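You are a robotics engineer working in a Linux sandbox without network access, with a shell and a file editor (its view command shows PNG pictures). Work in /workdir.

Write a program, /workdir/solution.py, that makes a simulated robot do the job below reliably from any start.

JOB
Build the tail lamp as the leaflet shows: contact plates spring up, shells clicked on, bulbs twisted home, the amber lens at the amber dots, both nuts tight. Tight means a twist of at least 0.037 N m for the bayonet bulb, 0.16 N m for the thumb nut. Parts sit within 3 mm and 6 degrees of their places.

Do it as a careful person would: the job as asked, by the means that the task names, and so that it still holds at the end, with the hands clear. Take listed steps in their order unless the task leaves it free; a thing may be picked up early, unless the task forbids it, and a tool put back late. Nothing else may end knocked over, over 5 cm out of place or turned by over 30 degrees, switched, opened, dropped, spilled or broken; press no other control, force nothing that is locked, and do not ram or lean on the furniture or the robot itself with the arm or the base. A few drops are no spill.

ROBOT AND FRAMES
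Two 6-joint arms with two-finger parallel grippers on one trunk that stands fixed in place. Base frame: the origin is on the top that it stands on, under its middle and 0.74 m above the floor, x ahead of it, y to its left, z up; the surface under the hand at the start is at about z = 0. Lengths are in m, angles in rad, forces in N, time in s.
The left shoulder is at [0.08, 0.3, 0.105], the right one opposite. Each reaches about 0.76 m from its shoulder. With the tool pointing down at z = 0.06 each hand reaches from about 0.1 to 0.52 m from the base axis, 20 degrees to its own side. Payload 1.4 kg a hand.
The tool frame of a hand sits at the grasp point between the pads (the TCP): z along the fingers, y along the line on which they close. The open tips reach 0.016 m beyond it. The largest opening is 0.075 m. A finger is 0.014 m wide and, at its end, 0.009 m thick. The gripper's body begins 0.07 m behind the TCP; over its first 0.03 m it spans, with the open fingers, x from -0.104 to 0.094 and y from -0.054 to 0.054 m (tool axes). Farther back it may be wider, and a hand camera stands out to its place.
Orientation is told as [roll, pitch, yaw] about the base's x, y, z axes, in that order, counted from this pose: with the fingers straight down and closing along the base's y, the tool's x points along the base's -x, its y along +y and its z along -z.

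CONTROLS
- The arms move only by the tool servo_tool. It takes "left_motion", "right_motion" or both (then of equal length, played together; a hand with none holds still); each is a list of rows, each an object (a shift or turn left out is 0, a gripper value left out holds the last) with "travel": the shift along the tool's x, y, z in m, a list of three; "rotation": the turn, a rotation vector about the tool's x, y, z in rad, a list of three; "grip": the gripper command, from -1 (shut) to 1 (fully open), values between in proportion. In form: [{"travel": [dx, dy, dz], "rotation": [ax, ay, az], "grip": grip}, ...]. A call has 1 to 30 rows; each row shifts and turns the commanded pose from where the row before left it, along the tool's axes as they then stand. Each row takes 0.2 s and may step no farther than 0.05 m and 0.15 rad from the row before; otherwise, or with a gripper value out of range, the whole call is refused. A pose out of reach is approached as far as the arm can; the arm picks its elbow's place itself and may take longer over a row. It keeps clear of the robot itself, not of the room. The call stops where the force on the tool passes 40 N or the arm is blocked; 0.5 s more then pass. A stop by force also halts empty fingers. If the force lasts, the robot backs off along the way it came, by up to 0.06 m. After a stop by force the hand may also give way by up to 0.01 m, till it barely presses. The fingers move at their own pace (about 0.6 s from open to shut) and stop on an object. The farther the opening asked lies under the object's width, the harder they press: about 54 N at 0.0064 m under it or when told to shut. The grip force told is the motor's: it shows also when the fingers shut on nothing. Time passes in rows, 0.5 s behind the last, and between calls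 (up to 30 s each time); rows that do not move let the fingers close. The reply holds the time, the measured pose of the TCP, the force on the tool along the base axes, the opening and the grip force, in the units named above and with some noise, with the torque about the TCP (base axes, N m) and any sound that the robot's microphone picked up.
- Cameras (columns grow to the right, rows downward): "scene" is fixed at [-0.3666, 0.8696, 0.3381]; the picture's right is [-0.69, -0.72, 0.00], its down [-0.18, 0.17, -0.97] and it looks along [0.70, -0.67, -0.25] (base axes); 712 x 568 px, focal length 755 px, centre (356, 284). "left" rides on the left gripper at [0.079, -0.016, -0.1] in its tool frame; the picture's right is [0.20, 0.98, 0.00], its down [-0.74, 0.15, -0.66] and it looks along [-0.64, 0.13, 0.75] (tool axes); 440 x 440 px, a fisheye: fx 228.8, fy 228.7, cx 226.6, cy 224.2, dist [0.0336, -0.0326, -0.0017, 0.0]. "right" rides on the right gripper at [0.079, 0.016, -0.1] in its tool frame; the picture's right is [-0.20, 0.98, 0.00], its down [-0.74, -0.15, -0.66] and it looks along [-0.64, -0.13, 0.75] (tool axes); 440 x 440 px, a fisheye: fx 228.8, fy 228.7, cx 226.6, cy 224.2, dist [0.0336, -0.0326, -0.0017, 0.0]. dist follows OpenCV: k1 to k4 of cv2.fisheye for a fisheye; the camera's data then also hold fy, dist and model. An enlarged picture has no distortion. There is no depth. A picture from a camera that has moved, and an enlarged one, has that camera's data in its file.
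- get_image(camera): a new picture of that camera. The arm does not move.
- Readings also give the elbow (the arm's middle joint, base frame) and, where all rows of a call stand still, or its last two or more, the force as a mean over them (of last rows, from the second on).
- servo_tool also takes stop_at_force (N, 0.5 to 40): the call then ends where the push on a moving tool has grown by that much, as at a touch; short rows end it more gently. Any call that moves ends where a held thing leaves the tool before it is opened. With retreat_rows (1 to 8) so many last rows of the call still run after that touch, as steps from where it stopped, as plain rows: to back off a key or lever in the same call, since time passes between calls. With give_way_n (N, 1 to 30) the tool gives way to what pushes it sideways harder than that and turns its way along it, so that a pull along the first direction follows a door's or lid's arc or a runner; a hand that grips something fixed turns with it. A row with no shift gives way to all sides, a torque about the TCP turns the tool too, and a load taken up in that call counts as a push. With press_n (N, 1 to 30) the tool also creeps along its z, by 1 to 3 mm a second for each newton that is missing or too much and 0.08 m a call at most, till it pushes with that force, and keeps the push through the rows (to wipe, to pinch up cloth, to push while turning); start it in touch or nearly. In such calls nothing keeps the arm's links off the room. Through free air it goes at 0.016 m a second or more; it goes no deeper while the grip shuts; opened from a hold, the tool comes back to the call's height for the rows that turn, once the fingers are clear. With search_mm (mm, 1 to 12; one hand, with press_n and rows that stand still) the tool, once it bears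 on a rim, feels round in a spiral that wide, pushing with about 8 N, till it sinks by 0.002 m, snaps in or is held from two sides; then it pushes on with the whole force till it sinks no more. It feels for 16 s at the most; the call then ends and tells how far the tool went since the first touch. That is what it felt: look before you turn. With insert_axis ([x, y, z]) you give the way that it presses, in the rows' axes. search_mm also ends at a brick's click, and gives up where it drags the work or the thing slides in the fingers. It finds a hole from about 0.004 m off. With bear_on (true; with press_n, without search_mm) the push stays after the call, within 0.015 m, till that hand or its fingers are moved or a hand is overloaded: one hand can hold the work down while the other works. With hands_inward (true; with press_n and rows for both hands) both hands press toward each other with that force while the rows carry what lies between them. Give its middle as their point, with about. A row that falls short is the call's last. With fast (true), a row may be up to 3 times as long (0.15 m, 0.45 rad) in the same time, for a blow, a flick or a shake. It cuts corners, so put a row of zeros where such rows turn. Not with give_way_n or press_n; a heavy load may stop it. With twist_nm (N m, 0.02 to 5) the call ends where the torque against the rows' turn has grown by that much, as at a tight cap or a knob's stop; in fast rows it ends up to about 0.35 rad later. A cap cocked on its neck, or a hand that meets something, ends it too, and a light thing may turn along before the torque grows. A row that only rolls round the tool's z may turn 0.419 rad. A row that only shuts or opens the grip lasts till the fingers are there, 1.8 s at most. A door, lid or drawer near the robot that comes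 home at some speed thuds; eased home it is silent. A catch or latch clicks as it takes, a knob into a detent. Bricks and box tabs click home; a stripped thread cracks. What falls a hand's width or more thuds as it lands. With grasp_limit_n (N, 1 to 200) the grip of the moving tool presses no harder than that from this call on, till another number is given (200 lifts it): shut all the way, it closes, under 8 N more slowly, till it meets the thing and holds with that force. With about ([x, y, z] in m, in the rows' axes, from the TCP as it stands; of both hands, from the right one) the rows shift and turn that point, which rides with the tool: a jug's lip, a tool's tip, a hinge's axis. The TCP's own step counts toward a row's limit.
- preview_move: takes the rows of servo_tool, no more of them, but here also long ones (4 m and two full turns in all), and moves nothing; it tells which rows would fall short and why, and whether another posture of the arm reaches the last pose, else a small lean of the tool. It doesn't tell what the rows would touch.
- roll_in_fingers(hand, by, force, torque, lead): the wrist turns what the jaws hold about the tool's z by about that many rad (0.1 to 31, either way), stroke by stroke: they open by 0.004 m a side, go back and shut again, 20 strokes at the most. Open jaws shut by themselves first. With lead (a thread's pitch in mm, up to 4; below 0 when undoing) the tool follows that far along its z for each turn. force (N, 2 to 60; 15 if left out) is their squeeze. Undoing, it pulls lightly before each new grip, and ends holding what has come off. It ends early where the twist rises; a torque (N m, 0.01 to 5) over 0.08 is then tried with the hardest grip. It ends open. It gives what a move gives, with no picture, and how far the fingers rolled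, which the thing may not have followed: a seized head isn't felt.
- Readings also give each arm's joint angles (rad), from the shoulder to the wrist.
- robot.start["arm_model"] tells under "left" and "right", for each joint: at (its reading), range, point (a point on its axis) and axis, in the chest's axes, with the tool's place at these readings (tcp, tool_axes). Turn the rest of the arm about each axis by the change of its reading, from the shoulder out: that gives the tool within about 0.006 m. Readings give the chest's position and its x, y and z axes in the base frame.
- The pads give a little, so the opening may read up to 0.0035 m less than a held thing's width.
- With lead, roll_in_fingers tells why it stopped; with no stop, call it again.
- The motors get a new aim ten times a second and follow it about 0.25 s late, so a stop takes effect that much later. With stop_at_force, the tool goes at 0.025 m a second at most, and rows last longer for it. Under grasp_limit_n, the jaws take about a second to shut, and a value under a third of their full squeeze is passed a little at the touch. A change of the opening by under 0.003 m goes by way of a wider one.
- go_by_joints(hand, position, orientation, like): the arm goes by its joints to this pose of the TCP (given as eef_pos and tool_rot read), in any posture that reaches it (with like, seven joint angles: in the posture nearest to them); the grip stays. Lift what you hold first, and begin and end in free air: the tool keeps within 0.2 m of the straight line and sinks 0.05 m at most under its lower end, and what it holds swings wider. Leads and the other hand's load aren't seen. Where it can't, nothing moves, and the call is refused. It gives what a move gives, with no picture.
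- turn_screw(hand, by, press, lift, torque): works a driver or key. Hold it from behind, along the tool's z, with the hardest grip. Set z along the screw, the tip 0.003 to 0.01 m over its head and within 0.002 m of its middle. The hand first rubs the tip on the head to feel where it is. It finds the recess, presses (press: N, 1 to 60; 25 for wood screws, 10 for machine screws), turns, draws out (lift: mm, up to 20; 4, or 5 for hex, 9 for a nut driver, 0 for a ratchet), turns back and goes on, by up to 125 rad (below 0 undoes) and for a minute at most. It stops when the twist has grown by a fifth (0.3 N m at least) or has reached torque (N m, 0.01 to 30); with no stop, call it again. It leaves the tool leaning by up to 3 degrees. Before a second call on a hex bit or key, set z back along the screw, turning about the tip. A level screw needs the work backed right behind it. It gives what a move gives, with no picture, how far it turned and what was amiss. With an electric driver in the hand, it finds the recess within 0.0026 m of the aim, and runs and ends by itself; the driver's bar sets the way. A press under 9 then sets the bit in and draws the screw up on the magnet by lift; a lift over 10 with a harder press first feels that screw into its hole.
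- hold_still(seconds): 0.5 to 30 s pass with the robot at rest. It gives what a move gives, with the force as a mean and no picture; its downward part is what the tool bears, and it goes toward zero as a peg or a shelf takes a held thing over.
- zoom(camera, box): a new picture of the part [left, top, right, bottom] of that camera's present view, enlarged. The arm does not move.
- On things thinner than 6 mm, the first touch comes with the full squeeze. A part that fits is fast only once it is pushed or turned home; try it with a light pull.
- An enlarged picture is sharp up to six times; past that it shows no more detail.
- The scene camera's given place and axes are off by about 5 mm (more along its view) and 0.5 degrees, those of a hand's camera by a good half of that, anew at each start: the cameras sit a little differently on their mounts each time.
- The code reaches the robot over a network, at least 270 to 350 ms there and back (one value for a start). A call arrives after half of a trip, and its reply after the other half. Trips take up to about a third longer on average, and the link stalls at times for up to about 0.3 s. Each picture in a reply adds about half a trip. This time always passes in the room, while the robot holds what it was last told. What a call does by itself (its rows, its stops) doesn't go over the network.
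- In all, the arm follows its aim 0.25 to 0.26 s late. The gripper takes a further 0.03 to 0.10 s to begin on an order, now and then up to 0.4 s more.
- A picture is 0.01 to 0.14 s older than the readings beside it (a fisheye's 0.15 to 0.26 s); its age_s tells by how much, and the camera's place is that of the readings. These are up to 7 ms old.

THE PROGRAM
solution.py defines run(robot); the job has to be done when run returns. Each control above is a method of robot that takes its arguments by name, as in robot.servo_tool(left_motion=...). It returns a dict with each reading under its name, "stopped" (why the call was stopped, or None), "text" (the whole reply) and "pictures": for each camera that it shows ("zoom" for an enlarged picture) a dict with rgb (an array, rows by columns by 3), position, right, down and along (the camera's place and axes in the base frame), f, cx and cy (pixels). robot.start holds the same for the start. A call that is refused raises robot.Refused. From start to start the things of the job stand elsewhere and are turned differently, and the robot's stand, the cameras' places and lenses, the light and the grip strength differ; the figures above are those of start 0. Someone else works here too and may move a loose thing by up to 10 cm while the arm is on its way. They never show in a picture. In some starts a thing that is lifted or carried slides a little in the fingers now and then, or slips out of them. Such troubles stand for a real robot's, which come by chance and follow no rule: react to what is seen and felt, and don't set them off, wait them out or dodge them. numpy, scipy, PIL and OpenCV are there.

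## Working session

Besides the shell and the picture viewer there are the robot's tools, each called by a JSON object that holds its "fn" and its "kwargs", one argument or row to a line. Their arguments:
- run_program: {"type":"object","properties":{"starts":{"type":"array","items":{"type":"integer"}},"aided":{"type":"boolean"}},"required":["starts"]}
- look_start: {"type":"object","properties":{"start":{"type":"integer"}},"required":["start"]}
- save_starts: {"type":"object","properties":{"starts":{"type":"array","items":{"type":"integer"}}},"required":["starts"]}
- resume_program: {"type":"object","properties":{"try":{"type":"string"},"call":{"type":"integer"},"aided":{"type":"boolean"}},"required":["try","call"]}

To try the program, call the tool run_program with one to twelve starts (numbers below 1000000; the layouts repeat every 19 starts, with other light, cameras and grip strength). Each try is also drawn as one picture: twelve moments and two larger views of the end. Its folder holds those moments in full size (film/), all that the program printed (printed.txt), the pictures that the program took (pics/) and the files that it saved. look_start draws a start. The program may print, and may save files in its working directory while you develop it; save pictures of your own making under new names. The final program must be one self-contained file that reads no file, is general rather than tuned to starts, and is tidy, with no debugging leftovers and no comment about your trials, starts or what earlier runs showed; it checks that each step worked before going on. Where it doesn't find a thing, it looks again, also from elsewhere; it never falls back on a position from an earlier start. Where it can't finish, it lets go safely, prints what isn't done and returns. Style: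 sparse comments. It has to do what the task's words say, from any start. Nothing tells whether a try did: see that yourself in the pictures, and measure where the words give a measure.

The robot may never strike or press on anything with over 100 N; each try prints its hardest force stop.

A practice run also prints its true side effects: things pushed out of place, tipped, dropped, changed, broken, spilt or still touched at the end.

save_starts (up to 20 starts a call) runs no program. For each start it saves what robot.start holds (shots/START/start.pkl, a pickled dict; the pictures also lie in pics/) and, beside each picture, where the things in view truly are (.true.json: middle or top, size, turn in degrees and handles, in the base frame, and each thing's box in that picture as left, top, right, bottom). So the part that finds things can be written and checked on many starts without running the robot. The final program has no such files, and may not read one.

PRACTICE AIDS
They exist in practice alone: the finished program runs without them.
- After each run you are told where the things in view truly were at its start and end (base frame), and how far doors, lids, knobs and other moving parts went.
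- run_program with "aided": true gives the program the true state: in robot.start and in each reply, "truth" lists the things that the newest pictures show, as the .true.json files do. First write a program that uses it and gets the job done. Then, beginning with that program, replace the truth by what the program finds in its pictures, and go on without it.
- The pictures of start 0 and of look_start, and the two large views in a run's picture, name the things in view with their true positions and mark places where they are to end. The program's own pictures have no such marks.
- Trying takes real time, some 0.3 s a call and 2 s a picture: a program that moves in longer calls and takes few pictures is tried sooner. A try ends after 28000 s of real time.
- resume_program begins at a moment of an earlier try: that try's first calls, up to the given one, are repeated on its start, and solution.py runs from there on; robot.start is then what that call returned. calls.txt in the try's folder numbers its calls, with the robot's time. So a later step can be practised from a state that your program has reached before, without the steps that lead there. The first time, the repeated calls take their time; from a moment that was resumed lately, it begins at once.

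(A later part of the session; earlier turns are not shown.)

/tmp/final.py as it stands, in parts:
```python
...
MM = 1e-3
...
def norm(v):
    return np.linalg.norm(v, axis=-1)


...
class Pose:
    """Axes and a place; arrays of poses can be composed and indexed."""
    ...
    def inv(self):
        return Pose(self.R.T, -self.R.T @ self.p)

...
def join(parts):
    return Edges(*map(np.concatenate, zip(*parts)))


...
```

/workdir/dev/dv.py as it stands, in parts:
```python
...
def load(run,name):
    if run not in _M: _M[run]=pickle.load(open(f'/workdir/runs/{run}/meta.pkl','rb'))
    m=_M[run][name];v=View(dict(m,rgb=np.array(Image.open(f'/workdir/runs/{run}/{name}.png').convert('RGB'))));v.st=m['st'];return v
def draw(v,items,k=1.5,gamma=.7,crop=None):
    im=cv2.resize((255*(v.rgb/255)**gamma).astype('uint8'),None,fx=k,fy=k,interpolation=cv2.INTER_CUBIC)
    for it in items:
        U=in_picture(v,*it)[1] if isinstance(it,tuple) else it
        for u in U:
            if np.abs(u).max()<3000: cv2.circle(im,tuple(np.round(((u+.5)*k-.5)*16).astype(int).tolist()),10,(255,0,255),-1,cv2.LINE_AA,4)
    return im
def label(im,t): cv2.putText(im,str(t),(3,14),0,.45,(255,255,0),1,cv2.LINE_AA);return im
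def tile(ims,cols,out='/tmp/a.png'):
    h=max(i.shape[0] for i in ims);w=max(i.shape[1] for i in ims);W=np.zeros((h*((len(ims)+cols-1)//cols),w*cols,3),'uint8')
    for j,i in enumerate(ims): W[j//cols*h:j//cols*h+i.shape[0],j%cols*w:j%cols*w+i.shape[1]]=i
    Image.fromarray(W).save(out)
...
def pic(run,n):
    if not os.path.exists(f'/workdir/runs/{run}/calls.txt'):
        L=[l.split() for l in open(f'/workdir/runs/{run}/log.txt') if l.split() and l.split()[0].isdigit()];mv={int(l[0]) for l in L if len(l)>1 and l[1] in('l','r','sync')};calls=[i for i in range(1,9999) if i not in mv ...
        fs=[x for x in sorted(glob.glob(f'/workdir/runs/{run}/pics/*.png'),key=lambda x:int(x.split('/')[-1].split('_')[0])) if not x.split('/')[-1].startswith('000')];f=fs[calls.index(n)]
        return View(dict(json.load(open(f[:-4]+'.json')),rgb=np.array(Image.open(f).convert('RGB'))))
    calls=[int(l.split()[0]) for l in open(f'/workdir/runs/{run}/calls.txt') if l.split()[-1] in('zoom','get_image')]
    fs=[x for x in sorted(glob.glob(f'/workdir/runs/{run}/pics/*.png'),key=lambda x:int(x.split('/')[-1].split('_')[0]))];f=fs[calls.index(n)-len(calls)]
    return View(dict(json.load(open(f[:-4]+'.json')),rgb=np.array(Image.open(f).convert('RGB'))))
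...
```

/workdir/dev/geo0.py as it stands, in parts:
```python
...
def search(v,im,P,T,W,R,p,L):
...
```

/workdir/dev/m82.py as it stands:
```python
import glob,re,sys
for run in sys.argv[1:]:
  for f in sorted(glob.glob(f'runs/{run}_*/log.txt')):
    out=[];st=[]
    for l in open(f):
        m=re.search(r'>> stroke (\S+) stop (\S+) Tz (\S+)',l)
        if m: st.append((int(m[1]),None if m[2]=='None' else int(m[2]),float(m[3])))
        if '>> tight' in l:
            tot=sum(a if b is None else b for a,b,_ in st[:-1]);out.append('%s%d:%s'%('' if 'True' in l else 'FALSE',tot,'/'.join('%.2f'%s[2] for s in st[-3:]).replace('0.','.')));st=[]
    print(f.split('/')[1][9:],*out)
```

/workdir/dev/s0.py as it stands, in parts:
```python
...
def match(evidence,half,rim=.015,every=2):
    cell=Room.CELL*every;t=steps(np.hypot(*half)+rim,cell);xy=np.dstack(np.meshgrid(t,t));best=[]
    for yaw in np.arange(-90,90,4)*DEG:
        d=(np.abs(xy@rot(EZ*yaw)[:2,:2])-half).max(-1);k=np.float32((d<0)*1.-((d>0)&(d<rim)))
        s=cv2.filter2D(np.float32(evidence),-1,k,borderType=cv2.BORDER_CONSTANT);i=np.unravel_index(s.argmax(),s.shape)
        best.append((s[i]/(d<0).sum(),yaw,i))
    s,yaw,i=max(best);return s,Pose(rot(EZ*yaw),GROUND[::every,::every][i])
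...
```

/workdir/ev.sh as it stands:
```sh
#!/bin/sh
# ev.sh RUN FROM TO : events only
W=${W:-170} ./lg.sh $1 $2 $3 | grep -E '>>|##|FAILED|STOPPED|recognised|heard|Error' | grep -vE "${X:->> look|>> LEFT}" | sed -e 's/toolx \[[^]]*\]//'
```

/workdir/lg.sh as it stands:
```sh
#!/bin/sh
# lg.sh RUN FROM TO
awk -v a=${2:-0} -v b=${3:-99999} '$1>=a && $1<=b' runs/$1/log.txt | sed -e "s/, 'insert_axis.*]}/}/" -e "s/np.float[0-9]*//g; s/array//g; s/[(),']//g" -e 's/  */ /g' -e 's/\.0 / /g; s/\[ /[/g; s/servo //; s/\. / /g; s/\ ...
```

```bash
cd /workdir && cat > dev/m97.py <<'E'
import glob,re,numpy as np
for f in sorted(glob.glob('/workdir/runs/03[567]_start*/log.txt')):
    L=[]
    for l in open(f):
        m=re.match(r'(\d+)\s+fit Lamp ([\d.]+) (\d+) \[(.*?)\] d \[(.*?)\]',l)
        if m and int(m[1])>48: L.append((int(m[1]),float(m[2]),int(m[3]),np.array(m[5].split(),float)))
    o=[]
    for i,(n,s,c,d) in enumerate(L):
        ch=np.linalg.norm(d[:3])
        if ch>3 and s<=np.interp(ch,(2,4),(0,.8)) and s>.6 and c>60 and not ('88' in f and n>395): o.append('%d %.2f/%d %s'%(n,s,c,np.round(d[:3]).astype(int))+(' >%d %.2f %s'%(L[i+1][0],L[i+1][1],np.round(L[i+1][3][:3]).astype(int)) if i+1<len(L) else ''))
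    print(f[14:25],len(L),'big',sum(np.linalg.norm(d[:3])>3.5 for *_,d in L),'maxz %.0f'%max(d[2] for n,s,c,d in L if s>.7),' | '.join(o[:6]))
E
python3 dev/m97.py; cat src/f_belief.py | sed -n 1,82p
```

```text
035_start39 47 big 2 maxz 5 
035_start40 41 big 0 maxz 1 
035_start43 41 big 1 maxz 3 
035_start47 78 big 1 maxz 2 
035_start48 43 big 0 maxz 1 
035_start50 43 big 1 maxz 5 
035_start51 42 big 0 maxz 2 
035_start52 42 big 1 maxz 4 
035_start53 40 big 0 maxz 2 
035_start54 39 big 1 maxz 6 
035_start55 46 big 0 maxz 2 
035_start56 65 big 2 maxz 7 
036_start57 45 big 0 maxz 1 
036_start60 40 big 0 maxz 2 
036_start61 43 big 1 maxz 3 
036_start62 51 big 2 maxz 2 
036_start63 26 big 0 maxz 1 
036_start64 43 big 0 maxz 1 
036_start65 57 big 0 maxz 2 
036_start66 16 big 1 maxz 4 
036_start67 54 big 0 maxz 2 
036_start68 41 big 0 maxz 1 
036_start74 71 big 0 maxz 2 
036_start75 64 big 0 maxz 2 
037_start76 40 big 0 maxz 1 
037_start78 41 big 0 maxz 1 
037_start81 42 big 1 maxz 2 
037_start82 42 big 0 maxz 1 
037_start84 74 big 0 maxz 2 
037_start85 42 big 1 maxz 3 
037_start86 47 big 0 maxz 2 
037_start88 29 big 4 maxz 6 389 0.74/170 [ 0 -1  5] >389 0.74 [ 0 -1  6] | 389 0.74/171 [ 0 -1  6] >393 0.73 [ 0 -1  5] | 393 0.73/151 [ 0 -1  5] >393 0.75 [ 0 -1  5] | 393 0.75/155 [ 0 -1  5] >450 0.40 [-1  0  0]
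037_start90 41 big 1 maxz 5 
037_start92 40 big 1 maxz 7 
037_start93 59 big 0 maxz 1 
037_start94 49 big 0 maxz 2 
# ---------------------------------------------------------------- calibration

class Calibration:
    """A Kalman filter over the lamp's place and each arm's errors, fed by what the hand cameras see."""
    ARM = dict(offset=[2.2 * DEG] * 6, gain=[0.004] * 6, sag=[0.5 * DEG] * 3, base=[1.5 * MM, 1.5 * MM, 0.7 * MM],
               mount=[3.5 * MM] * 3 + [0.3 * DEG] * 3, play=np.array([0.1, 0.1, 0.1, 0.2, 0.2, 0.25]) * DEG,
               drift=[0.15 * DEG] * 6, flex=[0.3 * MM] * 3 + [0.05 * DEG] * 3)

    def __init__(self, links, mounts):
        self.links, self.mounts = links, mounts
        sigma, self.slots = [0.05, 0.05, 0.3], {}
        for hand, (name, values) in itertools.product(HANDS, self.ARM.items()):
            self.slots[hand, name] = np.arange(len(values)) + len(sigma)
            sigma += list(values)
        self.sigma = np.array(sigma)
        self.x, self.P = np.zeros(len(sigma)), np.diag(self.sigma ** 2)

    def joint_errors(self, hand, q, x):
        part = {name: x[self.slots[hand, name]] for name in self.ARM}
        _, tip, points, _ = self.links[hand].chain(q)
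        out = norm(flat(np.concatenate([points[..., 1:4, :], tip[..., None, :]], -2) - points[..., :1, :]))
        levers = (out[..., 3:] - out[..., :3]) / [0.3, 0.3, 0.15] - [1, 0.8, 0.3]
        errors = part["offset"] + part["play"] + part["drift"] + part["gain"] * (q - [0, 0.3, 1.6, 1.1, 0, 0])
        errors[..., 1:4] += part["sag"] * levers
        return errors

    def tool(self, hand, q, x=None):
        """The true pose of a tool whose joints read q."""
        x = self.x if x is None else x
        pose = self.links[hand].pose(q + self.joint_errors(hand, q, x))
        return pose.shifted(x[self.slots[hand, "base"]]).moved(x[self.slots[hand, "flex"]])

    def joints(self, hand, R, p):
        """The joint readings that put a tool at true poses."""
        flex = self.x[self.slots[hand, "flex"]]
        true = self.links[hand].joints(rot(-flex[3:]) @ R, p - self.x[self.slots[hand, "base"]] - flex[:3])
        return true - self.joint_errors(hand, true - self.joint_errors(hand, true, self.x), self.x)

    def mount(self, hand, x=None):
        return self.mounts[hand].moved((self.x if x is None else x)[self.slots[hand, "mount"]])

    def camera(self, hand, q, x=None):
        return self.tool(hand, q, x) @ self.mount(hand, x)

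    def lamp(self, x=None):
        x = self.x if x is None else x
        return Pose(rot(EZ * x[2]), flat(x[:3]))

    def forget(self, hand, travel):
        """Lets the errors that depend on posture and load fade as the joints travel."""
        for name, keep in (("play", np.exp(-travel / (2 * DEG))), ("drift", np.exp(-travel.max() / (40 * DEG))),
                           ("flex", np.exp(-travel.max() / (5 * DEG)))):
            i = self.slots[hand, name]
            keep = np.minimum(np.broadcast_to(keep, len(i)), 0.97)
            self.x[i] *= keep
            self.P[i] *= keep[:, None]
            self.P[:, i] *= keep
            self.P[i, i] += (1 - keep ** 2) * self.sigma[i] ** 2

    def loosen(self):
        self.P = self.P + np.diag(np.r_[3 * MM, 3 * MM, 0.5 * DEG, 0.4 * self.sigma[3:]] ** 2)

    def slopes(self, hand, q, thing):
        """How a thing's pose, a function of the state, would seem to move in the hand's camera."""
        camera, pose = self.camera(hand, q), thing(self.x)
        H = np.zeros((6, len(self.x)))
        for i in np.concatenate([range(3)] + [self.slots[hand, name] for name in self.ARM]):
            x = self.x + 1e-6 * (np.arange(len(self.x)) == i)
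            H[:, i] = (camera @ self.camera(hand, q, x).inv @ thing(x)).minus(pose) * 1e6
        return H

    def doubt(self, H):
        return H @ self.P @ H.T + np.linalg.inv(spread(0.15 * MM, 0.05 * DEG))

    def absorb(self, H, change, info):
        """Takes in a fit that moved by change from its prior doubt(H) on the information info."""
        prior = np.linalg.inv(self.doubt(H))
        gain = self.P @ H.T @ prior
        self.x += gain @ change
        self.P -= gain @ (self.doubt(H) - np.linalg.inv(prior + info)) @ gain.T
```

```bash
cd /workdir && for s in 85 82 86 81 93 94 84 76 78 90 92; do echo "== $s $(tail -1 runs/037_start$s/calls.txt)"; ./ev.sh 037_start$s 0 9999 | grep -E "FAILED|STUCK|MOVED|pop|thud|sits False|tight False|## survey" | grep -v "^0 " | cut -c1-110; done; python3 dev/m82.py 037 2>&1 | head -30
```

```text
== 85 750 1972.4 s servo_tool
531 >> STUCK thumb_nut 125 r est [-1.1 -1.2 36.5] tilt 0 true
== 82 576 1453.0 s servo_tool
== 86 748 1911.1 s servo_tool
48 FAILED in call a call was refused: it found no way there; nothing moved
48 FAILED in travel the left hand did not get where it was sent
410 >> sits False [1.8 -4.6 -2.3 -1.7 -1.3 -0.5]
441 FAILED in take the white lens is not where it was
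469 >> sits False [2.9 -2.3 0.4 -1 -1.6 -0.4]
505 FAILED in take the right hand did not get where it was sent
== 81 783 2001.2 s servo_tool
127 FAILED in call a call was refused: it found no way there; nothing moved
127 FAILED in take the left hand did not get where it was sent
140 FAILED in take the left hand did not get where it was sent
465 FAILED in advance the red lens cannot be reached
468 FAILED in advance the red lens cannot be reached
558 >> sits False [-0.4 -1.2 9.2 -0.6 -3.2 0.2]
== 93 809 2043.7 s servo_tool
199 >> STUCK socket_shell 0 l est [-2.9 1.2 22.6] tilt 2 true
212 >> STUCK socket_shell 0 l est [-5.1 -1.4 21.6] tilt 2 true
537 >> STUCK bezel 0 r est [1.4 1.6 57 ] tilt 1 true
== 94 670 1803.7 s servo_tool
== 84 849 2113.0 s servo_tool
101 >> sits False [-2.6 -0.9 0.2 -1.5 4.8 -0.4]
499 >> STUCK bezel 0 r est [2.2 9.5 32.8] tilt 4 true
544 >> STUCK bezel 0 r est [0.8 7 42.3] tilt 10 true
608 r 1 t1380 [362.7 -36.3 48 ] F [-5 -3 9] Tz-0.10 w35.1 {grasp_limit_n: 200} [heard: pop]
608 FAILED in take the fingers missed the bezel
== 76 723 1816.4 s servo_tool
200 FAILED in take the socket shell is not where it was
== 78 654 1767.8 s servo_tool
== 90 635 1650.1 s servo_tool
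168 FAILED in take the socket shell is not where it was
== 92 619 1590.3 s servo_tool
76 104:-.02/.07/.17 90:.00/.08/.13 90:.01/-.02/.21 2175:.10/.08/.38 2182:.07/.05/.32
78 210:.02/.10/.21 0:.06/.25 210:.03/.02/.25 104:-.02/.03/.23 2204:.04/.05/.41 2196:.03/.07/.18
81 90:-.04/.08/.24 97:-.03/.10/.15 90:.02/.02/.15 2182:.10/.04/.41 2197:.08/.00/.44
82 90:.00/.06/.20 104:.09/.03/.15 104:.00/.07/.14 2182:.02/.03/.42 2167:.11/-.03/.44
84 97:.01/.11/.23 89:.01/.07/.13 90:.02/.04/.22 2190:.00/.25/.22 2182:.10/.06/.11
85 97:-.01/.02/.28 97:.02/.05/.18 90:.00/.00/.18 2258:.04/.13/.40 2204:.03/.04/.41
86 89:-.01/.10/.16 104:.01/.05/.20 97:.02/.04/.14 2182:.08/-.01/.33 2175:.14/.05/.38
88 90:.00/.04/.16 89:-.01/.01/.15 104:-.02/.07/.18
90 90:.00/.08/.22 90:-.02/-.02/.19 90:-.03/.01/.22 2189:.06/.14/.37 2189:.01/.02/.40
92 90:-.06/.04/.19 105:-.02/.04/.18 90:.01/.09/.14 2182:.10/.05/.33 2191:.05/.00/.37
93 97:-.01/.01/.18 90:-.02/.05/.21 90:-.03/.04/.15 2214:.05/.07/.34 2198:-.03/-.01/.41
94 90:-.05/.12/.20 97:.04/.11/.16 104:-.03/.08/.20 2184:-.01/.10/.43 2197:-.02/-.03/.38
```

```bash
cd /workdir && ./lg.sh 037_start84 466 650 | grep -v "sync\|fit \|settled\|checkpoint" | cut -c1-125
```

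```text
466 r 30 t1077 [253.3 -6.6 110.7] F [-3 -4 -2] Tz-0.08 w56.9 
467 r 4 t1079 [276.8 30.2 105.7] F [-4 -6 -3] Tz0.00 w56.9 
468 >> look bezel 0 r est [-89.1 2.1 95.6] tilt 1 true
469 r 10 t1084 [366.1 28.5 93.9] F [-7 -8 -3] Tz-0.05 w56.9 
470 r 7 t1086 [365.5 27.9 77.5] F [7 9 1] Tz-0.05 w56.9 
471 >> look bezel 0 r est [-1.3 0.8 67.7] tilt 0 true
472 r 4 t1090 [366.1 29 72.1] F [4 6 2] Tz-0.04 w56.9 
473 >> look bezel 0 r est [0.1 1.6 62.3] tilt 0 true
474 r 6 t1093 [365.2 27.9 64.7] F [6 7 3] Tz0.01 w56.9 
475 r 6 t1095 [367.4 29 68.6] F [2 2 2] Tz0.01 w56.9 
476 r 5 t1097 [365.2 28 64.6] F [6 6 3] Tz-0.02 w56.9 
477 r 16 t1101 [365.3 28.7 62.7] F [3 5 1] Tz-0.01 w56.9 {press_n: 2} 
479 >> look bezel 0 r est [-0.8 1.2 52.7] tilt 0 true
480 r 3 t1106 [365.7 29.2 62.3] F [3 3 1] Tz0.00 w56.9 
481 r 16 t1110 [367.5 29.8 50.2] F [-6 -7 -3] Tz-0.06 w56.9 {press_n: 2} 
483 >> look bezel 0 r est [1.7 0.6 42.3] tilt 1 true
484 r 3 t1114 [366.1 28.8 46.8] F [7 8 0] Tz0.03 w56.9 
485 r 16 t1118 [365.9 28.5 35.1] F [4 5 1] Tz0.06 w56.9 {press_n: 2} 
487 >> look bezel 0 r est [1.6 1.5 35.8] tilt 2 true
488 r 3 t1122 [365.5 28.6 33.4] F [5 5 1] Tz0.00 w56.9 
489 r 16 t1127 [366.2 29.4 33.9] F [-6 -7 0] Tz-0.01 w56.9 {press_n: 2} 
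491 >> look bezel 0 r est [0.9 3.1 36.2] tilt 3 true
492 r 3 t1131 [365.7 29.6 34 ] F [6 7 3] Tz-0.04 w56.9 
493 r 16 t1135 [365.6 29.8 34.8] F [-6 -7 -2] Tz-0.02 w56.9 {press_n: 2} 
495 >> look bezel 0 r est [0.8 2.7 35.9] tilt 3 true
496 r 3 t1140 [366.2 29.3 34.5] F [6 6 3] Tz-0.06 w56.9 
497 r 16 t1144 [366.5 29.6 33.3] F [5 5 11] Tz0.07 w56.9 {press_n: 2} 
499 >> look bezel 0 r est [2.2 9.5 32.8] tilt 4 true
499 >> STUCK bezel 0 r est [2.2 9.5 32.8] tilt 4 true
500 r 12 t1151 [366.7 24.7 59.1] F [7 8 1] Tz-0.06 w56.9 
501 >> look bezel 0 r est [-0.1 -2.4 50.6] tilt 1 true
502 r 8 t1155 [365.1 27.2 64.9] F [2 1 -3] Tz-0.05 w56.9 
503 r 6 t1157 [365.6 27.4 65.7] F [-4 -3 -3] Tz0.04 w56.9 
504 r 6 t1159 [365.5 27.7 65.2] F [4 4 1] Tz0.02 w56.9 
505 >> look bezel 0 r est [-0.2 0.5 55.5] tilt 0 true
506 r 16 t1165 [366.8 27.5 53.2] F [3 3 2] Tz0.01 w56.9 {press_n: 2} 
508 >> look bezel 0 r est [0.4 -1.7 45.7] tilt 0 true
509 r 3 t1170 [366.3 29.8 55.7] F [-5 -7 -2] Tz0.05 w56.9 
510 r 16 t1174 [366 27.7 43.7] F [0 -1 2] Tz-0.01 w56.9 {press_n: 2} 
512 >> look bezel 0 r est [-0 -0.4 35.6] tilt 0 true
513 r 3 t1178 [366.9 30.2 46.4] F [-5 -7 -3] Tz0.00 w56.9 
514 r 16 t1182 [366.3 28 35.7] F [-1 -1 1] Tz0.02 w56.9 {press_n: 2} 
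516 >> look bezel 0 r est [-0.4 -0.3 26.8] tilt 1 true
517 r 3 t1187 [367.1 30 38 ] F [-7 -7 -2] Tz0.03 w56.9 
518 r 16 t1191 [366 28.8 32.6] F [-4 -6 2] Tz0.04 w56.9 {press_n: 2} 
520 >> look bezel 0 r est [1.3 3.3 34.5] tilt 11 true
521 r 3 t1195 [365.7 27.5 34 ] F [8 7 0] Tz-0.05 w56.9 
522 r 16 t1199 [368 29.2 35 ] F [-5 -5 -1] Tz-0.04 w56.9 {press_n: 2} 
524 >> look bezel 0 r est [3.2 3.5 39.7] tilt 5 true
525 r 3 t1204 [364.3 28 35.8] F [8 6 0] Tz0.00 w56.9 
526 r 16 t1208 [364 28.3 33 ] F [5 5 3] Tz0.02 w56.9 {press_n: 2} 
528 >> look bezel 0 r est [0.3 2.4 36 ] tilt 5 true
529 r 3 t1212 [364.6 27.7 33.8] F [6 8 1] Tz-0.07 w56.9 
530 r 16 t1216 [365.3 28.9 33.9] F [5 5 10] Tz-0.08 w57.1 {press_n: 2} 
532 >> look bezel 0 r est [0.7 4.1 38.2] tilt 4 true
533 r 3 t1221 [365.1 27.7 35.7] F [6 7 2] Tz-0.10 w56.7 
534 r 16 t1225 [366.7 28.6 36 ] F [-6 -5 -2] Tz-0.04 w56.7 {press_n: 2} 
536 >> look bezel 0 r est [1.5 3.5 39.9] tilt 5 true
537 r 3 t1230 [364.9 27.8 36.5] F [6 6 0] Tz-0.07 w56.7 
538 r 16 t1234 [364.9 29.9 34.5] F [4 3 10] Tz-0.04 w56.7 {press_n: 2} 
540 >> look bezel 0 r est [2.2 5.6 42.8] tilt 8 true
541 r 3 t1239 [365.2 27.6 36.7] F [6 8 2] Tz-0.09 w56.7 
542 r 16 t1243 [364.5 29.2 35.3] F [4 4 9] Tz-0.11 w56.7 {press_n: 2} 
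544 >> look bezel 0 r est [0.8 7 42.3] tilt 10 true
544 >> STUCK bezel 0 r est [0.8 7 42.3] tilt 10 true
545 r 10 t1248 [367.8 25.2 58.4] F [6 6 0] Tz0.04 w56.7 
546 >> look bezel 0 r est [2 3.9 54.6] tilt 5 true
547 r 8 t1253 [365.7 25 62.5] F [4 4 5] Tz0.00 w56.7 
548 r 5 t1255 [366.1 24.1 62.3] F [0 1 5] Tz-0.01 w56.7 
549 r 5 t1256 [366.1 24.6 61.5] F [4 3 12] Tz-0.01 w56.7 
550 >> look bezel 0 r est [-0.9 2.8 49.3] tilt 5 true
551 r 9 t1261 [364.6 24.9 66.1] F [-1 -1 3] Tz-0.02 w56.7 
552 r 6 t1263 [365.5 24.5 65.2] F [2 1 2] Tz-0.07 w56.7 
553 >> look bezel 0 r est [-1.2 -2.1 55.7] tilt 1 true
554 r 6 t1267 [364.9 25 62.9] F [3 2 0] Tz0.01 w56.7 
555 r 7 t1270 [364.6 25.2 65.9] F [3 3 2] Tz-0.03 w56.7 
556 r 6 t1272 [365.1 26.4 65.9] F [4 3 0] Tz0.01 w56.7 
557 >> look bezel 0 r est [-0.9 -0.6 56.7] tilt 0 true
558 r 6 t1276 [365.1 27.8 65.9] F [-4 -4 -2] Tz0.00 w56.7 
559 r 6 t1278 [366.8 27.9 65.3] F [4 4 2] Tz-0.02 w56.7 
560 r 16 t1282 [366.4 28 62.9] F [-6 -6 -3] Tz-0.01 w56.7 {press_n: 2} 
562 >> look bezel 0 r est [0.3 0.9 53.8] tilt 1 true
563 r 3 t1286 [367.4 28.4 64.1] F [-4 -4 -3] Tz0.01 w56.7 
564 r 16 t1290 [365.1 26.4 54.1] F [5 5 6] Tz0.12 w56.9 {press_n: 2} 
566 >> look bezel 0 r est [-0.2 0.3 47.8] tilt 3 true
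567 r 3 t1295 [365.3 27.5 55.1] F [4 4 1] Tz-0.01 w57 
568 r 16 t1299 [365.8 28.2 47.9] F [6 7 5] Tz0.00 w57 {press_n: 2} 
570 >> look bezel 0 r est [0.3 2.4 43.3] tilt 8 true
571 r 3 t1303 [366.2 29 48.5] F [7 6 0] Tz-0.06 w56.8 
572 r 16 t1307 [368.4 30.8 47.9] F [-4 -6 0] Tz-0.10 w56.9 {press_n: 2} 
574 >> look bezel 0 r est [2.5 4 44.4] tilt 9 true
575 r 3 t1312 [366.5 29.1 49.3] F [6 6 1] Tz-0.04 w56.8 
576 r 16 t1316 [367.4 30.9 48.3] F [-5 -6 2] Tz-0.02 w57 {press_n: 2} 
578 >> look bezel 0 r est [1.9 3.8 45.2] tilt 9 true
579 r 3 t1320 [365.6 29.2 50.6] F [6 6 -1] Tz-0.11 w57 
580 r 16 t1324 [366 29.8 45.4] F [4 3 9] Tz0.10 w57 {press_n: 2} 
582 >> look bezel 0 r est [1.2 3.6 41.3] tilt 8 true
583 r 3 t1329 [366.7 29.2 46.8] F [6 7 0] Tz-0.10 w56.5 
584 r 16 t1333 [366.6 29 44.8] F [2 2 4] Tz-0.09 w56.5 {press_n: 2} 
586 >> look bezel 0 r est [1.1 3.1 40.2] tilt 8 true
587 r 3 t1338 [366 29.7 45.6] F [7 6 0] Tz-0.08 w56.5 
588 r 16 t1342 [367.2 30.2 45.7] F [-6 -6 1] Tz-0.05 w56.7 {press_n: 2} 
590 >> look bezel 0 r est [2.3 4.1 42.1] tilt 9 true
591 r 3 t1346 [365.9 28.1 47.1] F [5 6 1] Tz-0.06 w56.9 
592 r 16 t1350 [366.2 28.2 44.8] F [3 3 9] Tz0.03 w57 {press_n: 2} 
594 >> look bezel 0 r est [1 3.3 40.2] tilt 8 true
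595 r 3 t1355 [365 29.2 45.6] F [5 5 0] Tz-0.06 w57 
596 r 16 t1359 [367 30.4 40.9] F [-6 -5 1] Tz-0.23 w57 {press_n: 2} 
598 >> look bezel 0 r est [1.4 4.6 35.8] tilt 8 true
599 r 3 t1363 [364.8 28.7 42 ] F [4 5 0] Tz-0.04 w57 
599 >> entered bezel 0 r est [-0.1 1.2 36.1] tilt 8 true
600 r 1 t1365 [364.5 28.8 41.5] F [0 0 0] Tz0.00 w70.7 
601 r 9 t1367 [366.1 31.2 94.1] F [0 0 -2] Tz0.02 w70.7 
601 >> LEFT bezel 0 r est [1.3 3.7 88.2] tilt 8 true
601 ## take bezel [365.5 -2.6 38.6] tilt 8 right cost 1.2 lean 10 final 0
602 r 7 t1371 [364.9 -36.5 94.4] F [-6 -5 -3] Tz-0.08 w70.7 
604 r 8 t1374 [364.6 -38 51.8] F [4 6 0] Tz-0.05 w70.7 
606 r 4 t1376 [364.7 -37.6 42.6] F [-1 -1 2] Tz-0.08 w70.7 
607 r 3 t1378 [366.2 -36.2 43.2] F [-6 -5 -2] Tz0.06 w70.7 
608 r 1 t1380 [362.7 -36.3 48 ] F [-5 -3 9] Tz-0.10 w35.1 {grasp_limit_n: 200} [heard: pop]
608 FAILED in take the fingers missed the bezel
608 ## recover
609 r 1 t1382 [362.8 -36.4 49.2] F [-1 0 0] Tz0.00 w48.8 
610 r 5 t1384 [362.1 -36.2 70.9] F [1 0 -2] Tz-0.01 w48.8 
610 ## examine bezel [365.8 -1.7 31.8] 1.00
611 r 11 t1388 [366.6 1 112.2] F [-6 -7 -3] Tz0.05 w48.8 
612 r 1 t1390 [366.5 1 112.6] F [0 -1 0] Tz0.00 w75.1 
613 ## take bezel [363.6 -2.2 26.5] tilt 0 right cost 1.2 lean 10 final 0
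614 r 1 t1393 [366.5 1 112.6] F [0 0 -1] Tz0.05 w68 
615 r 11 t1396 [363.4 -37.7 62.6] F [2 2 3] Tz-0.03 w68 
617 r 4 t1398 [363.2 -36.6 44 ] F [2 1 2] Tz-0.04 w68 
619 r 4 t1401 [364.5 -35.5 36.4] F [0 -1 1] Tz-0.07 w68 
620 r 1 t1403 [364.7 -35.8 36.2] F [-2 -2 3] Tz-0.07 w56.8 {grasp_limit_n: 200} 
621 r 16 t1407 [364.8 -35.8 36.2] F [-1 0 4] Tz0.01 w56.8 {press_n: 2} 
623 >> look bezel 0 r est [-1.2 1.5 25.5] tilt 1 true
623 >> entered bezel 0 r est [-1.2 1.5 25.5] tilt 1 true
624 r 1 t1411 [364.4 -35.5 36.4] F [2 2 1] Tz0.00 w71.1 
625 r 6 t1413 [365.8 -35.4 62.2] F [0 1 -3] Tz0.02 w71.1 
627 >> sits True [-1.4 0.8 2.2 0.8 -0.7 0.1]
627 >> LEFT bezel 0 r est [-0.1 1.6 50.4] tilt 1 true
627 ## examine thumb nut [379 -270.9 7.4] 0.75
628 r 18 t1420 [381.5 -271.6 88.7] F [2 1 2] Tz0.05 w71.1 
629 r 1 t1421 [381.8 -271.6 88.6] F [-4 -1 -2] Tz0.04 w74.7 
631 recognised thumb nut 0.72 [379.9 -272.4 -1.7] 1
631 ## take thumb nut [379.9 -272.4 7.4] tilt 0 right cost 6.3 lean 0 to [255 -3 0.] 0
632 r 1 t1431 [381.8 -271.2 88.5] F [1 0 0] Tz0.06 w45.8 
633 r 7 t1434 [380.5 -271.6 46.5] F [0 0 2] Tz0.04 w45.8 
635 r 5 t1436 [379.9 -270.9 26.9] F [0 0 2] Tz0.04 w45.8 
637 r 4 t1439 [380.8 -272.3 17.9] F [0 1 2] Tz-0.03 w45.8 
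638 r 1 t1441 [379.9 -271.6 16.9] F [-2 1 1] Tz-0.04 w22.5 {grasp_limit_n: 35} 
639 r 6 t1443 [380 -272.1 38.6] F [3 0 -2] Tz0.01 w22.5 
641 r 20 t1449 [253.9 -1.7 37.4] F [0 0 2] Tz-0.04 w22.5 
643 r 5 t1452 [256.4 -1.4 25 ] F [-1 -1 2] Tz-0.02 w22.5 
644 r 20 t1457 [255.7 -2.5 19.6] F [-1 1 5] Tz-0.05 w22.5 {press_n: 3} 
646 r 1 t1460 [255.3 -2.4 20.1] F [-1 0 0] Tz-0.04 w36.4 
647 r 6 t1462 [254.3 -3.6 44.6] F [0 0 -3] Tz0.00 w36.4 
647 ## examine thumb nut [255.3 -2.9 8.9] 1.00
648 r 9 t1465 [256 -2.2 88 ] F [2 3 1] Tz0.06 w36.4 
649 r 1 t1466 [256.2 -2.1 88 ] F [0 -1 -2] Tz0.06 w74.4 
```

```bash
cd /workdir && python3 - <<'E'
exec(open('/workdir/dev/dv.py').read())
ims=[]
for n in (483,487,499,516,520,524,544,550,570,598,605,612):
    f=glob.glob('/workdir/runs/037_start84/fit/%03d_Bezel.jpg'%n)
    im=np.array(Image.open(f[0]));ims.append(cv2.resize(im[60:330,20:420],None,fx=1.1,fy=1.1));label(ims[-1],n)
tile(ims,3)
E
./lg.sh 037_start84 483 525 | grep "fit " | awk '{k=$1 $2 $3; c[k]++; if(c[k]<=8)print}' | cut -c1-110 | head -50
```

```text
483 fit Lamp 1.00 52 [365.3 -2.6 0.9] d [-0.3 0.3 0.9 0.1 -0 0 ]
483 fit Bezel 0.56 121 [367.5 -1 41.5] d [0.4 -0.3 1.7 -1.4 -0.4 0.1]
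483 fit Bezel 0.63 135 [367.4 -2.3 42.3] d [0.2 -1.5 2.5 -1.3 -0.5 -0 ]
483 fit Bezel 0.62 132 [367.1 -1 40 ] d [-0.1 -0.5 3.1 -5.7 -0.1 -0 ]
483 fit Bezel 0.63 133 [367.5 -1.3 42.2] d [0.4 -0.6 -0.4 1.7 0.3 0.5]
483 fit Bezel 0.52 112 [367.1 -0.1 39.1] d [-0.1 -0 5.1 -8.1 0.1 -0.5]
483 fit Bezel 0.52 111 [367.7 2.7 43.4] d [0.6 3.1 -2.2 5.1 -0.1 0.7]
483 fit Bezel 0.28 55 [366.9 4.1 31.2] d [-0.4 2.9 1.6 -3.3 0.4 -0.9]
483 fit Bezel 0.35 74 [367 3.5 53.6] d [-0.1 2.9 3.5 -0.4 -0 -0.6]
487 fit Lamp 0.98 53 [365.4 -2.9 0.3] d [-0.4 -0.1 0.3 -0 0 0.1]
487 fit Bezel 0.45 93 [366.1 -3.3 27 ] d [0.1 -0.2 -0 -0.2 0.2 0.2]
487 fit Bezel 0.52 109 [367.4 -1.4 35.8] d [1.4 1.8 8.8 -1 -0.3 0.5]
487 fit Bezel 0.57 117 [365.9 -1.9 25.6] d [-0.2 1.2 1.7 -3 -0.1 -0.1]
487 fit Bezel 0.48 102 [367.3 2.3 34.7] d [1.3 5.2 4.7 2 0.1 0.8]
487 fit Bezel 0.46 93 [365.9 -0.9 26.2] d [-0.2 2 5.2 -1.9 0.1 -0.9]
487 fit Bezel 0.47 98 [367.4 -0.3 34.9] d [1.4 2 1.9 0.8 0.3 1.7]
487 fit Bezel 0.40 70 [365.2 2.6 22.5] d [-0.9 4.6 6.3 -5 0.4 -1.5]
487 fit Bezel 0.32 69 [366.3 0.3 35.7] d [0.3 1.2 -1.9 -1 -0.2 -0.1]
491 fit Lamp 1.00 27 [366.1 -3 -0 ] d [0.2 -0.2 -0 -0 -0 -0.1]
491 fit Bezel 0.55 114 [366.7 0.3 36.2] d [0.1 0.5 0.6 0.5 -0.2 -0.3]
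491 fit Bezel 0.57 119 [366.8 2.6 36.2] d [0.2 2.9 0.6 0.4 0.1 -0.3]
491 fit Bezel 0.53 109 [366.8 -3 36.6] d [0 -2 3.9 -3.6 0.1 -0.5]
491 fit Bezel 0.51 107 [366.5 -0.3 35 ] d [-0.1 -1 -3.4 1.2 -0 0.4]
491 fit Bezel 0.46 91 [365.5 -0.3 28.2] d [-1.2 1.2 -1.5 -2 0.1 -1.5]
491 fit Bezel 0.49 101 [366.8 -0.8 36.3] d [0.2 -2.8 -4.8 1.3 -0 1.3]
491 fit Bezel 0.34 52 [366.3 1.9 33.4] d [-0.6 3.7 8.4 -2.4 0.3 -0.8]
491 fit Bezel 0.39 77 [368.1 3.4 45.1] d [1.6 -1 -0.2 0.6 1 2.4]
495 fit Lamp 1.00 27 [365.4 -2.9 -0 ] d [-0.4 -0.1 -0 -0 0.1 -0 ]
495 fit Bezel 0.52 108 [366.7 -0.1 35.9] d [-0.1 -0.1 -0.6 0.2 0 -0.3]
495 fit Bezel 0.53 111 [366.7 1.3 35.5] d [-0.1 1.3 -1 -0.2 -0 -0.2]
495 fit Bezel 0.50 103 [366.7 -2 35.9] d [-0.2 -1.2 2.2 -4.1 0.2 -0.6]
495 fit Bezel 0.53 112 [366.5 0.5 33.6] d [-0.2 -0.5 -5.7 0.8 -0.3 0.4]
495 fit Bezel 0.41 81 [365.9 -0.6 30.3] d [-1.1 0.7 -0.4 -3.1 0 -1.5]
495 fit Bezel 0.55 113 [367.2 -0 39.3] d [0.6 -2.2 -2.7 2.1 -0.2 1.2]
495 fit Bezel 0.32 49 [367.3 -2 27.4] d [0.2 -0.5 1.5 -2.2 0 0.1]
495 fit Bezel 0.38 78 [366.5 4.1 47.7] d [0 -0.6 1.6 -1.2 0.1 -0.1]
499 fit Lamp 1.00 28 [365.5 -2.9 -0 ] d [-0.3 -0.1 -0 -0 0 -0 ]
499 fit Bezel 0.43 90 [368.1 -0.6 33.5] d [0 -0.8 -1.1 1.5 0.1 0 ]
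499 fit Bezel 0.54 114 [368.1 6.7 32.8] d [-0 6.5 -1.8 -0.1 0.1 0.3]
499 fit Bezel 0.44 91 [368.2 -0.6 33.5] d [-0.1 -0.2 1.8 -3.4 0.2 -0.2]
499 fit Bezel 0.54 114 [368.5 1.8 37.1] d [0.5 0.7 -0.3 0.8 0.2 0.9]
499 fit Bezel 0.40 69 [367.5 -0.5 29.2] d [-0.9 0.4 0.4 -0.8 0.1 -1.1]
499 fit Bezel 0.53 110 [368.6 1.2 38.2] d [0.8 -1 -2 1.1 -0.2 1.8]
499 fit Bezel 0.31 49 [368 1.9 26.5] d [-0.6 2.9 2.4 -3.4 0.3 -1 ]
499 fit Bezel 0.29 62 [367.6 5.4 43.7] d [-0 0.8 -0.6 -0.6 -0.1 0.2]
501 fit Lamp 1.00 30 [366.8 -3 0 ] d [1 -0.2 0 0 -0.1 -0.1]
501 fit Bezel 0.33 72 [367.1 2 58.6] d [0.1 0.4 0.5 -0.6 0.1 -0 ]
501 fit Bezel 0.62 133 [365.7 -5.2 50.6] d [-1.2 -6.8 -7.5 -0.8 0.3 0 ]
501 fit Bezel 0.62 133 [365.7 -5.2 50.6] d [-1.2 -6.3 -5.2 -5.8 0.3 0.1]
501 fit Bezel 0.57 122 [365.7 -0.8 50.4] d [-1.2 -3.2 -9.9 3.6 -0.1 -0 ]Traceback (most recent call last):
  File "<stdin>", line 5, in <module>
IndexError: list index out of range
```

```bash
cd /workdir && python3 - <<'E'
exec(open('/workdir/dev/dv.py').read())
ims=[]
for n in (482,486,498,515,519,523,543,549,569,597,605,613):
    for m in range(n,n+5):
        try: v=pic('037_start84',m);break
        except ValueError: pass
    im=draw(v,[],1.3)[60:400,40:540];ims.append(cv2.resize(im,(440,300)));label(ims[-1],m)
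tile(ims,3)
E
```

```text
(no output)
```

View /tmp/a.png

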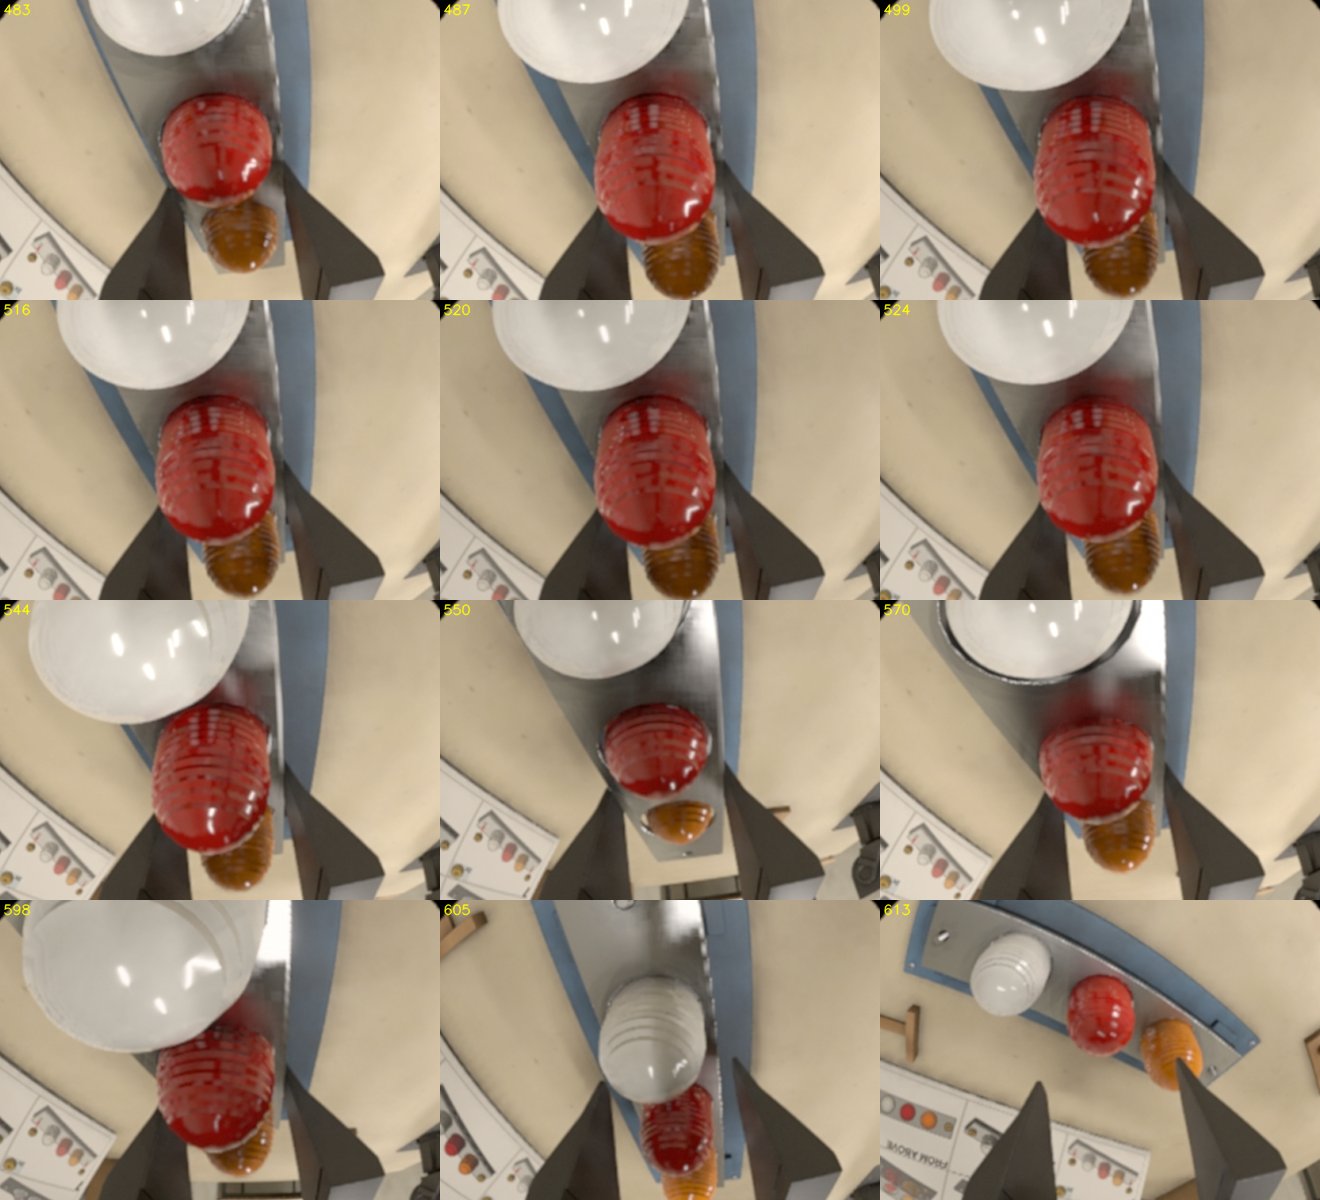

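```bash
cd /workdir; cat > dev/m98.py <<'E'
exec(open('/workdir/dev/off.py').read())
import re
for run in sorted(glob.glob('/workdir/runs/03[567]_start*')):
    run=run.split('/')[-1];L=open(f'/workdir/runs/{run}/log.txt').read().split('\n')
    tk=[(int(l.split()[0]),l) for l in L if '## take bezel' in l]
    if not tk: continue
    lk=[int(l.split()[0]) for l in L if '>> look bezel' in l]
    d=pickle.load(open(f'/workdir/runs/{run}/fit/%03d_Bezel.pkl'%lk[1],'rb'));cam=Pose(d[4],d[5]).inv(d[1])
    sh={}
    for l in L:
        m=re.match(r'(\d+)\s+fit Bezel ([\d.]+)',l)
        if m and int(m[1]) in lk: sh[int(m[1])]=max(sh.get(int(m[1]),0),float(m[2]))
    print(run[1:3],run[9:],'L%d'%(int(run[9:])%19),'cam y %.0f'%abs(cam[1]/MM),re.search(r'(left|right).*lean \d+',tk[0][1])[0],'takes',len(tk),'looks',len(lk),'stuck',sum('STUCK bezel' in l for l in L),'share',[sh[k] for k in lk[2:9]])
E
python3 dev/m98.py; grep -n "class Bezel" -A32 src/c_models.py
```

```text
35 39 L1 cam y 172 right cost 2.2 lean 30 takes 1 looks 12 stuck 1 share [0.82, 0.79, 0.8, 0.81, 0.82, 0.86, 0.87]
35 40 L2 cam y 164 right cost 4.5 lean 30 takes 1 looks 6 stuck 0 share [0.83, 0.74, 0.84, 0.88]
35 43 L5 cam y 164 right cost 2.2 lean 30 takes 1 looks 6 stuck 0 share [0.83, 0.96, 0.95, 0.89]
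35 47 L9 cam y 143 right cost 0.9 lean 0 takes 2 looks 19 stuck 0 share [0.89, 0.84, 0.75, 0.76, 0.78, 0.77, 0.8]
35 48 L10 cam y 166 right cost 1.4 lean 20 takes 1 looks 8 stuck 0 share [0.77, 0.75, 0.71, 0.73, 0.72, 0.68]
35 50 L12 cam y 154 right cost 2.1 lean 10 takes 1 looks 8 stuck 0 share [0.89, 0.82, 0.78, 0.78, 0.76, 0.73]
35 51 L13 cam y 164 right cost 1.2 lean 20 takes 1 looks 7 stuck 0 share [0.82, 0.77, 0.68, 0.67, 0.69]
35 52 L14 cam y 141 right cost 0.9 lean 0 takes 1 looks 7 stuck 0 share [0.91, 0.87, 0.79, 0.78, 0.81]
35 53 L15 cam y 164 right cost 1.5 lean 20 takes 1 looks 5 stuck 0 share [0.79, 0.72, 0.8]
35 54 L16 cam y 171 right cost 3.6 lean 43 takes 1 looks 4 stuck 0 share [0.87, 0.93]
35 56 L18 cam y 142 right cost 0.9 lean 0 takes 1 looks 10 stuck 0 share [0.86, 0.78, 0.69, 0.73, 0.74, 0.76, 0.78]
36 57 L0 cam y 160 right cost 1.7 lean 20 takes 2 looks 9 stuck 0 share [0.85, 0.81, 0.7, 0.73, 0.68, 0.73, 0.63]
36 60 L3 cam y 164 right cost 2.8 lean 30 takes 1 looks 5 stuck 0 share [0.88, 0.92, 0.89]
36 61 L4 cam y 168 right cost 3.6 lean 43 takes 1 looks 4 stuck 0 share [0.77, 0.96]
36 62 L5 cam y 166 right cost 2.4 lean 30 takes 1 looks 9 stuck 0 share [0.82, 0.83, 0.69, 0.89, 0.92, 0.93, 0.96]
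36 64 L7 cam y 154 right cost 1.5 lean 10 takes 1 looks 8 stuck 0 share [0.85, 0.79, 0.7, 0.72, 0.73, 0.76]
36 65 L8 cam y 89 right cost 1.7 lean 10 takes 1 looks 6 stuck 0 share [0.94, 0.75, 0.57, 0.58]
36 67 L10 cam y 165 right cost 1.7 lean 20 takes 1 looks 5 stuck 0 share [0.85, 0.76, 0.78]
36 68 L11 cam y 129 right cost 2.2 lean 20 takes 2 looks 6 stuck 0 share [0.94, 0.8, 0.72, 0.77]
36 74 L17 cam y 162 right cost 1.5 lean 20 takes 2 looks 25 stuck 1 share [0.84, 0.83, 0.82, 0.87, 0.84, 0.82, 0.77]
36 75 L18 cam y 93 right cost 1.1 lean 10 takes 2 looks 28 stuck 2 share [0.89, 0.83, 0.85, 0.86, 0.91, 0.85, 0.84]
37 76 L0 cam y 168 right cost 1.8 lean 30 takes 1 looks 5 stuck 0 share [0.83, 0.96, 0.94]
37 78 L2 cam y 164 right cost 5.2 lean 30 takes 1 looks 6 stuck 0 share [0.85, 0.78, 0.77, 0.73]
37 81 L5 cam y 173 right cost 2.3 lean 30 takes 2 looks 6 stuck 0 share [0.77, 0.86, 0.86, 0.76]
37 82 L6 cam y 164 left cost 1.5 lean 20 takes 1 looks 7 stuck 0 share [0.85, 0.74, 0.72, 0.7, 0.8]
37 84 L8 cam y 92 right cost 1.7 lean 10 takes 3 looks 36 stuck 2 share [0.85, 0.86, 0.63, 0.57, 0.57, 0.55, 0.54]
37 85 L9 cam y 146 right cost 0.7 lean 0 takes 1 looks 6 stuck 0 share [0.88, 0.73, 0.79, 0.76]
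37 86 L10 cam y 109 right cost 1.8 lean 30 takes 2 looks 6 stuck 0 share [0.81, 0.64, 0.7, 0.78]
37 90 L14 cam y 95 right cost 1.1 lean 20 takes 1 looks 6 stuck 0 share [0.84, 0.6, 0.52, 0.62]
37 92 L16 cam y 170 right cost 3.6 lean 43 takes 1 looks 5 stuck 0 share [0.84, 0.98, 0.96]
37 93 L17 cam y 159 right cost 1.7 lean 20 takes 1 looks 19 stuck 1 share [0.79, 0.8, 0.72, 0.81, 0.81, 0.8, 0.78]
37 94 L18 cam y 90 right cost 1.0 lean 10 takes 2 looks 14 stuck 0 share [0.85, 0.82, 0.71, 0.64, 0.64, 0.65, 0.64]
171:class Bezel(Model):
172-    radius, height, middle = 100 * MM, 5 * MM, EZ * 2.5 * MM
173-
174-    def edges(self, eye):
175-        parts = [rectangle(eye, (28.8, 137.9), 5, 0.2, (70, 16))]
176-        parts += [circle((0, y, 5), 23.6, 36) for y in SOCKETS] + [circle((0, y, 5), 4.15, 12) for y in STUDS]
177-        return join(parts)
178-
179-    def solids(self):
180-        return [block((-29, y, 0), (29, y + 46, 5)) for y in range(-138, 138, 46)]
181-
182-
183-class Fingers(Model):
184-    """The gripper in its tool frame, at an opening."""
185-    radius, middle = 40 * MM, np.zeros(3)
186-
187-    def __init__(self, opening):
188-        self.half = opening / MM / 2 + min(1.04, opening / MM)
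189-
190-    def edges(self, eye):
191-        parts = []
192-        for k in (-1, 1):
193-            def at(x, y, z):
194-                return x + 0.2, k * (y + self.half), z + 2.5
195-            parts += [line(at(6.16, 1.43, 14), at(6.73, 6.53, -15.2), 14, k * EY, DARKER),
196-                      line(at(6.73, 6.53, -15.2), at(6.96, 11.9, -28.3), 14, k * EY, DARKER),
197-                      line(at(3.9, 0.8, 16), at(3.9, 1.8, 16), 6, EZ, DARKER),
198-                      line(at(-4.9, -0.85, 15), at(-38.8, -0.06, -30), 22, -k * EY, DARKER)]
199-        return join(parts)
200-
201-    def solids(self):
202-        levels = [(18.5, -4, 2.2), (-12.5, -27, 6.8), (-27, -39, 12.5), (-48, -64, 26), (-62, -92, 42)]
203-        parts = [block((-95, y, -100), (9, y + 40, -62)) for y in range(-80, 80, 40)]
```

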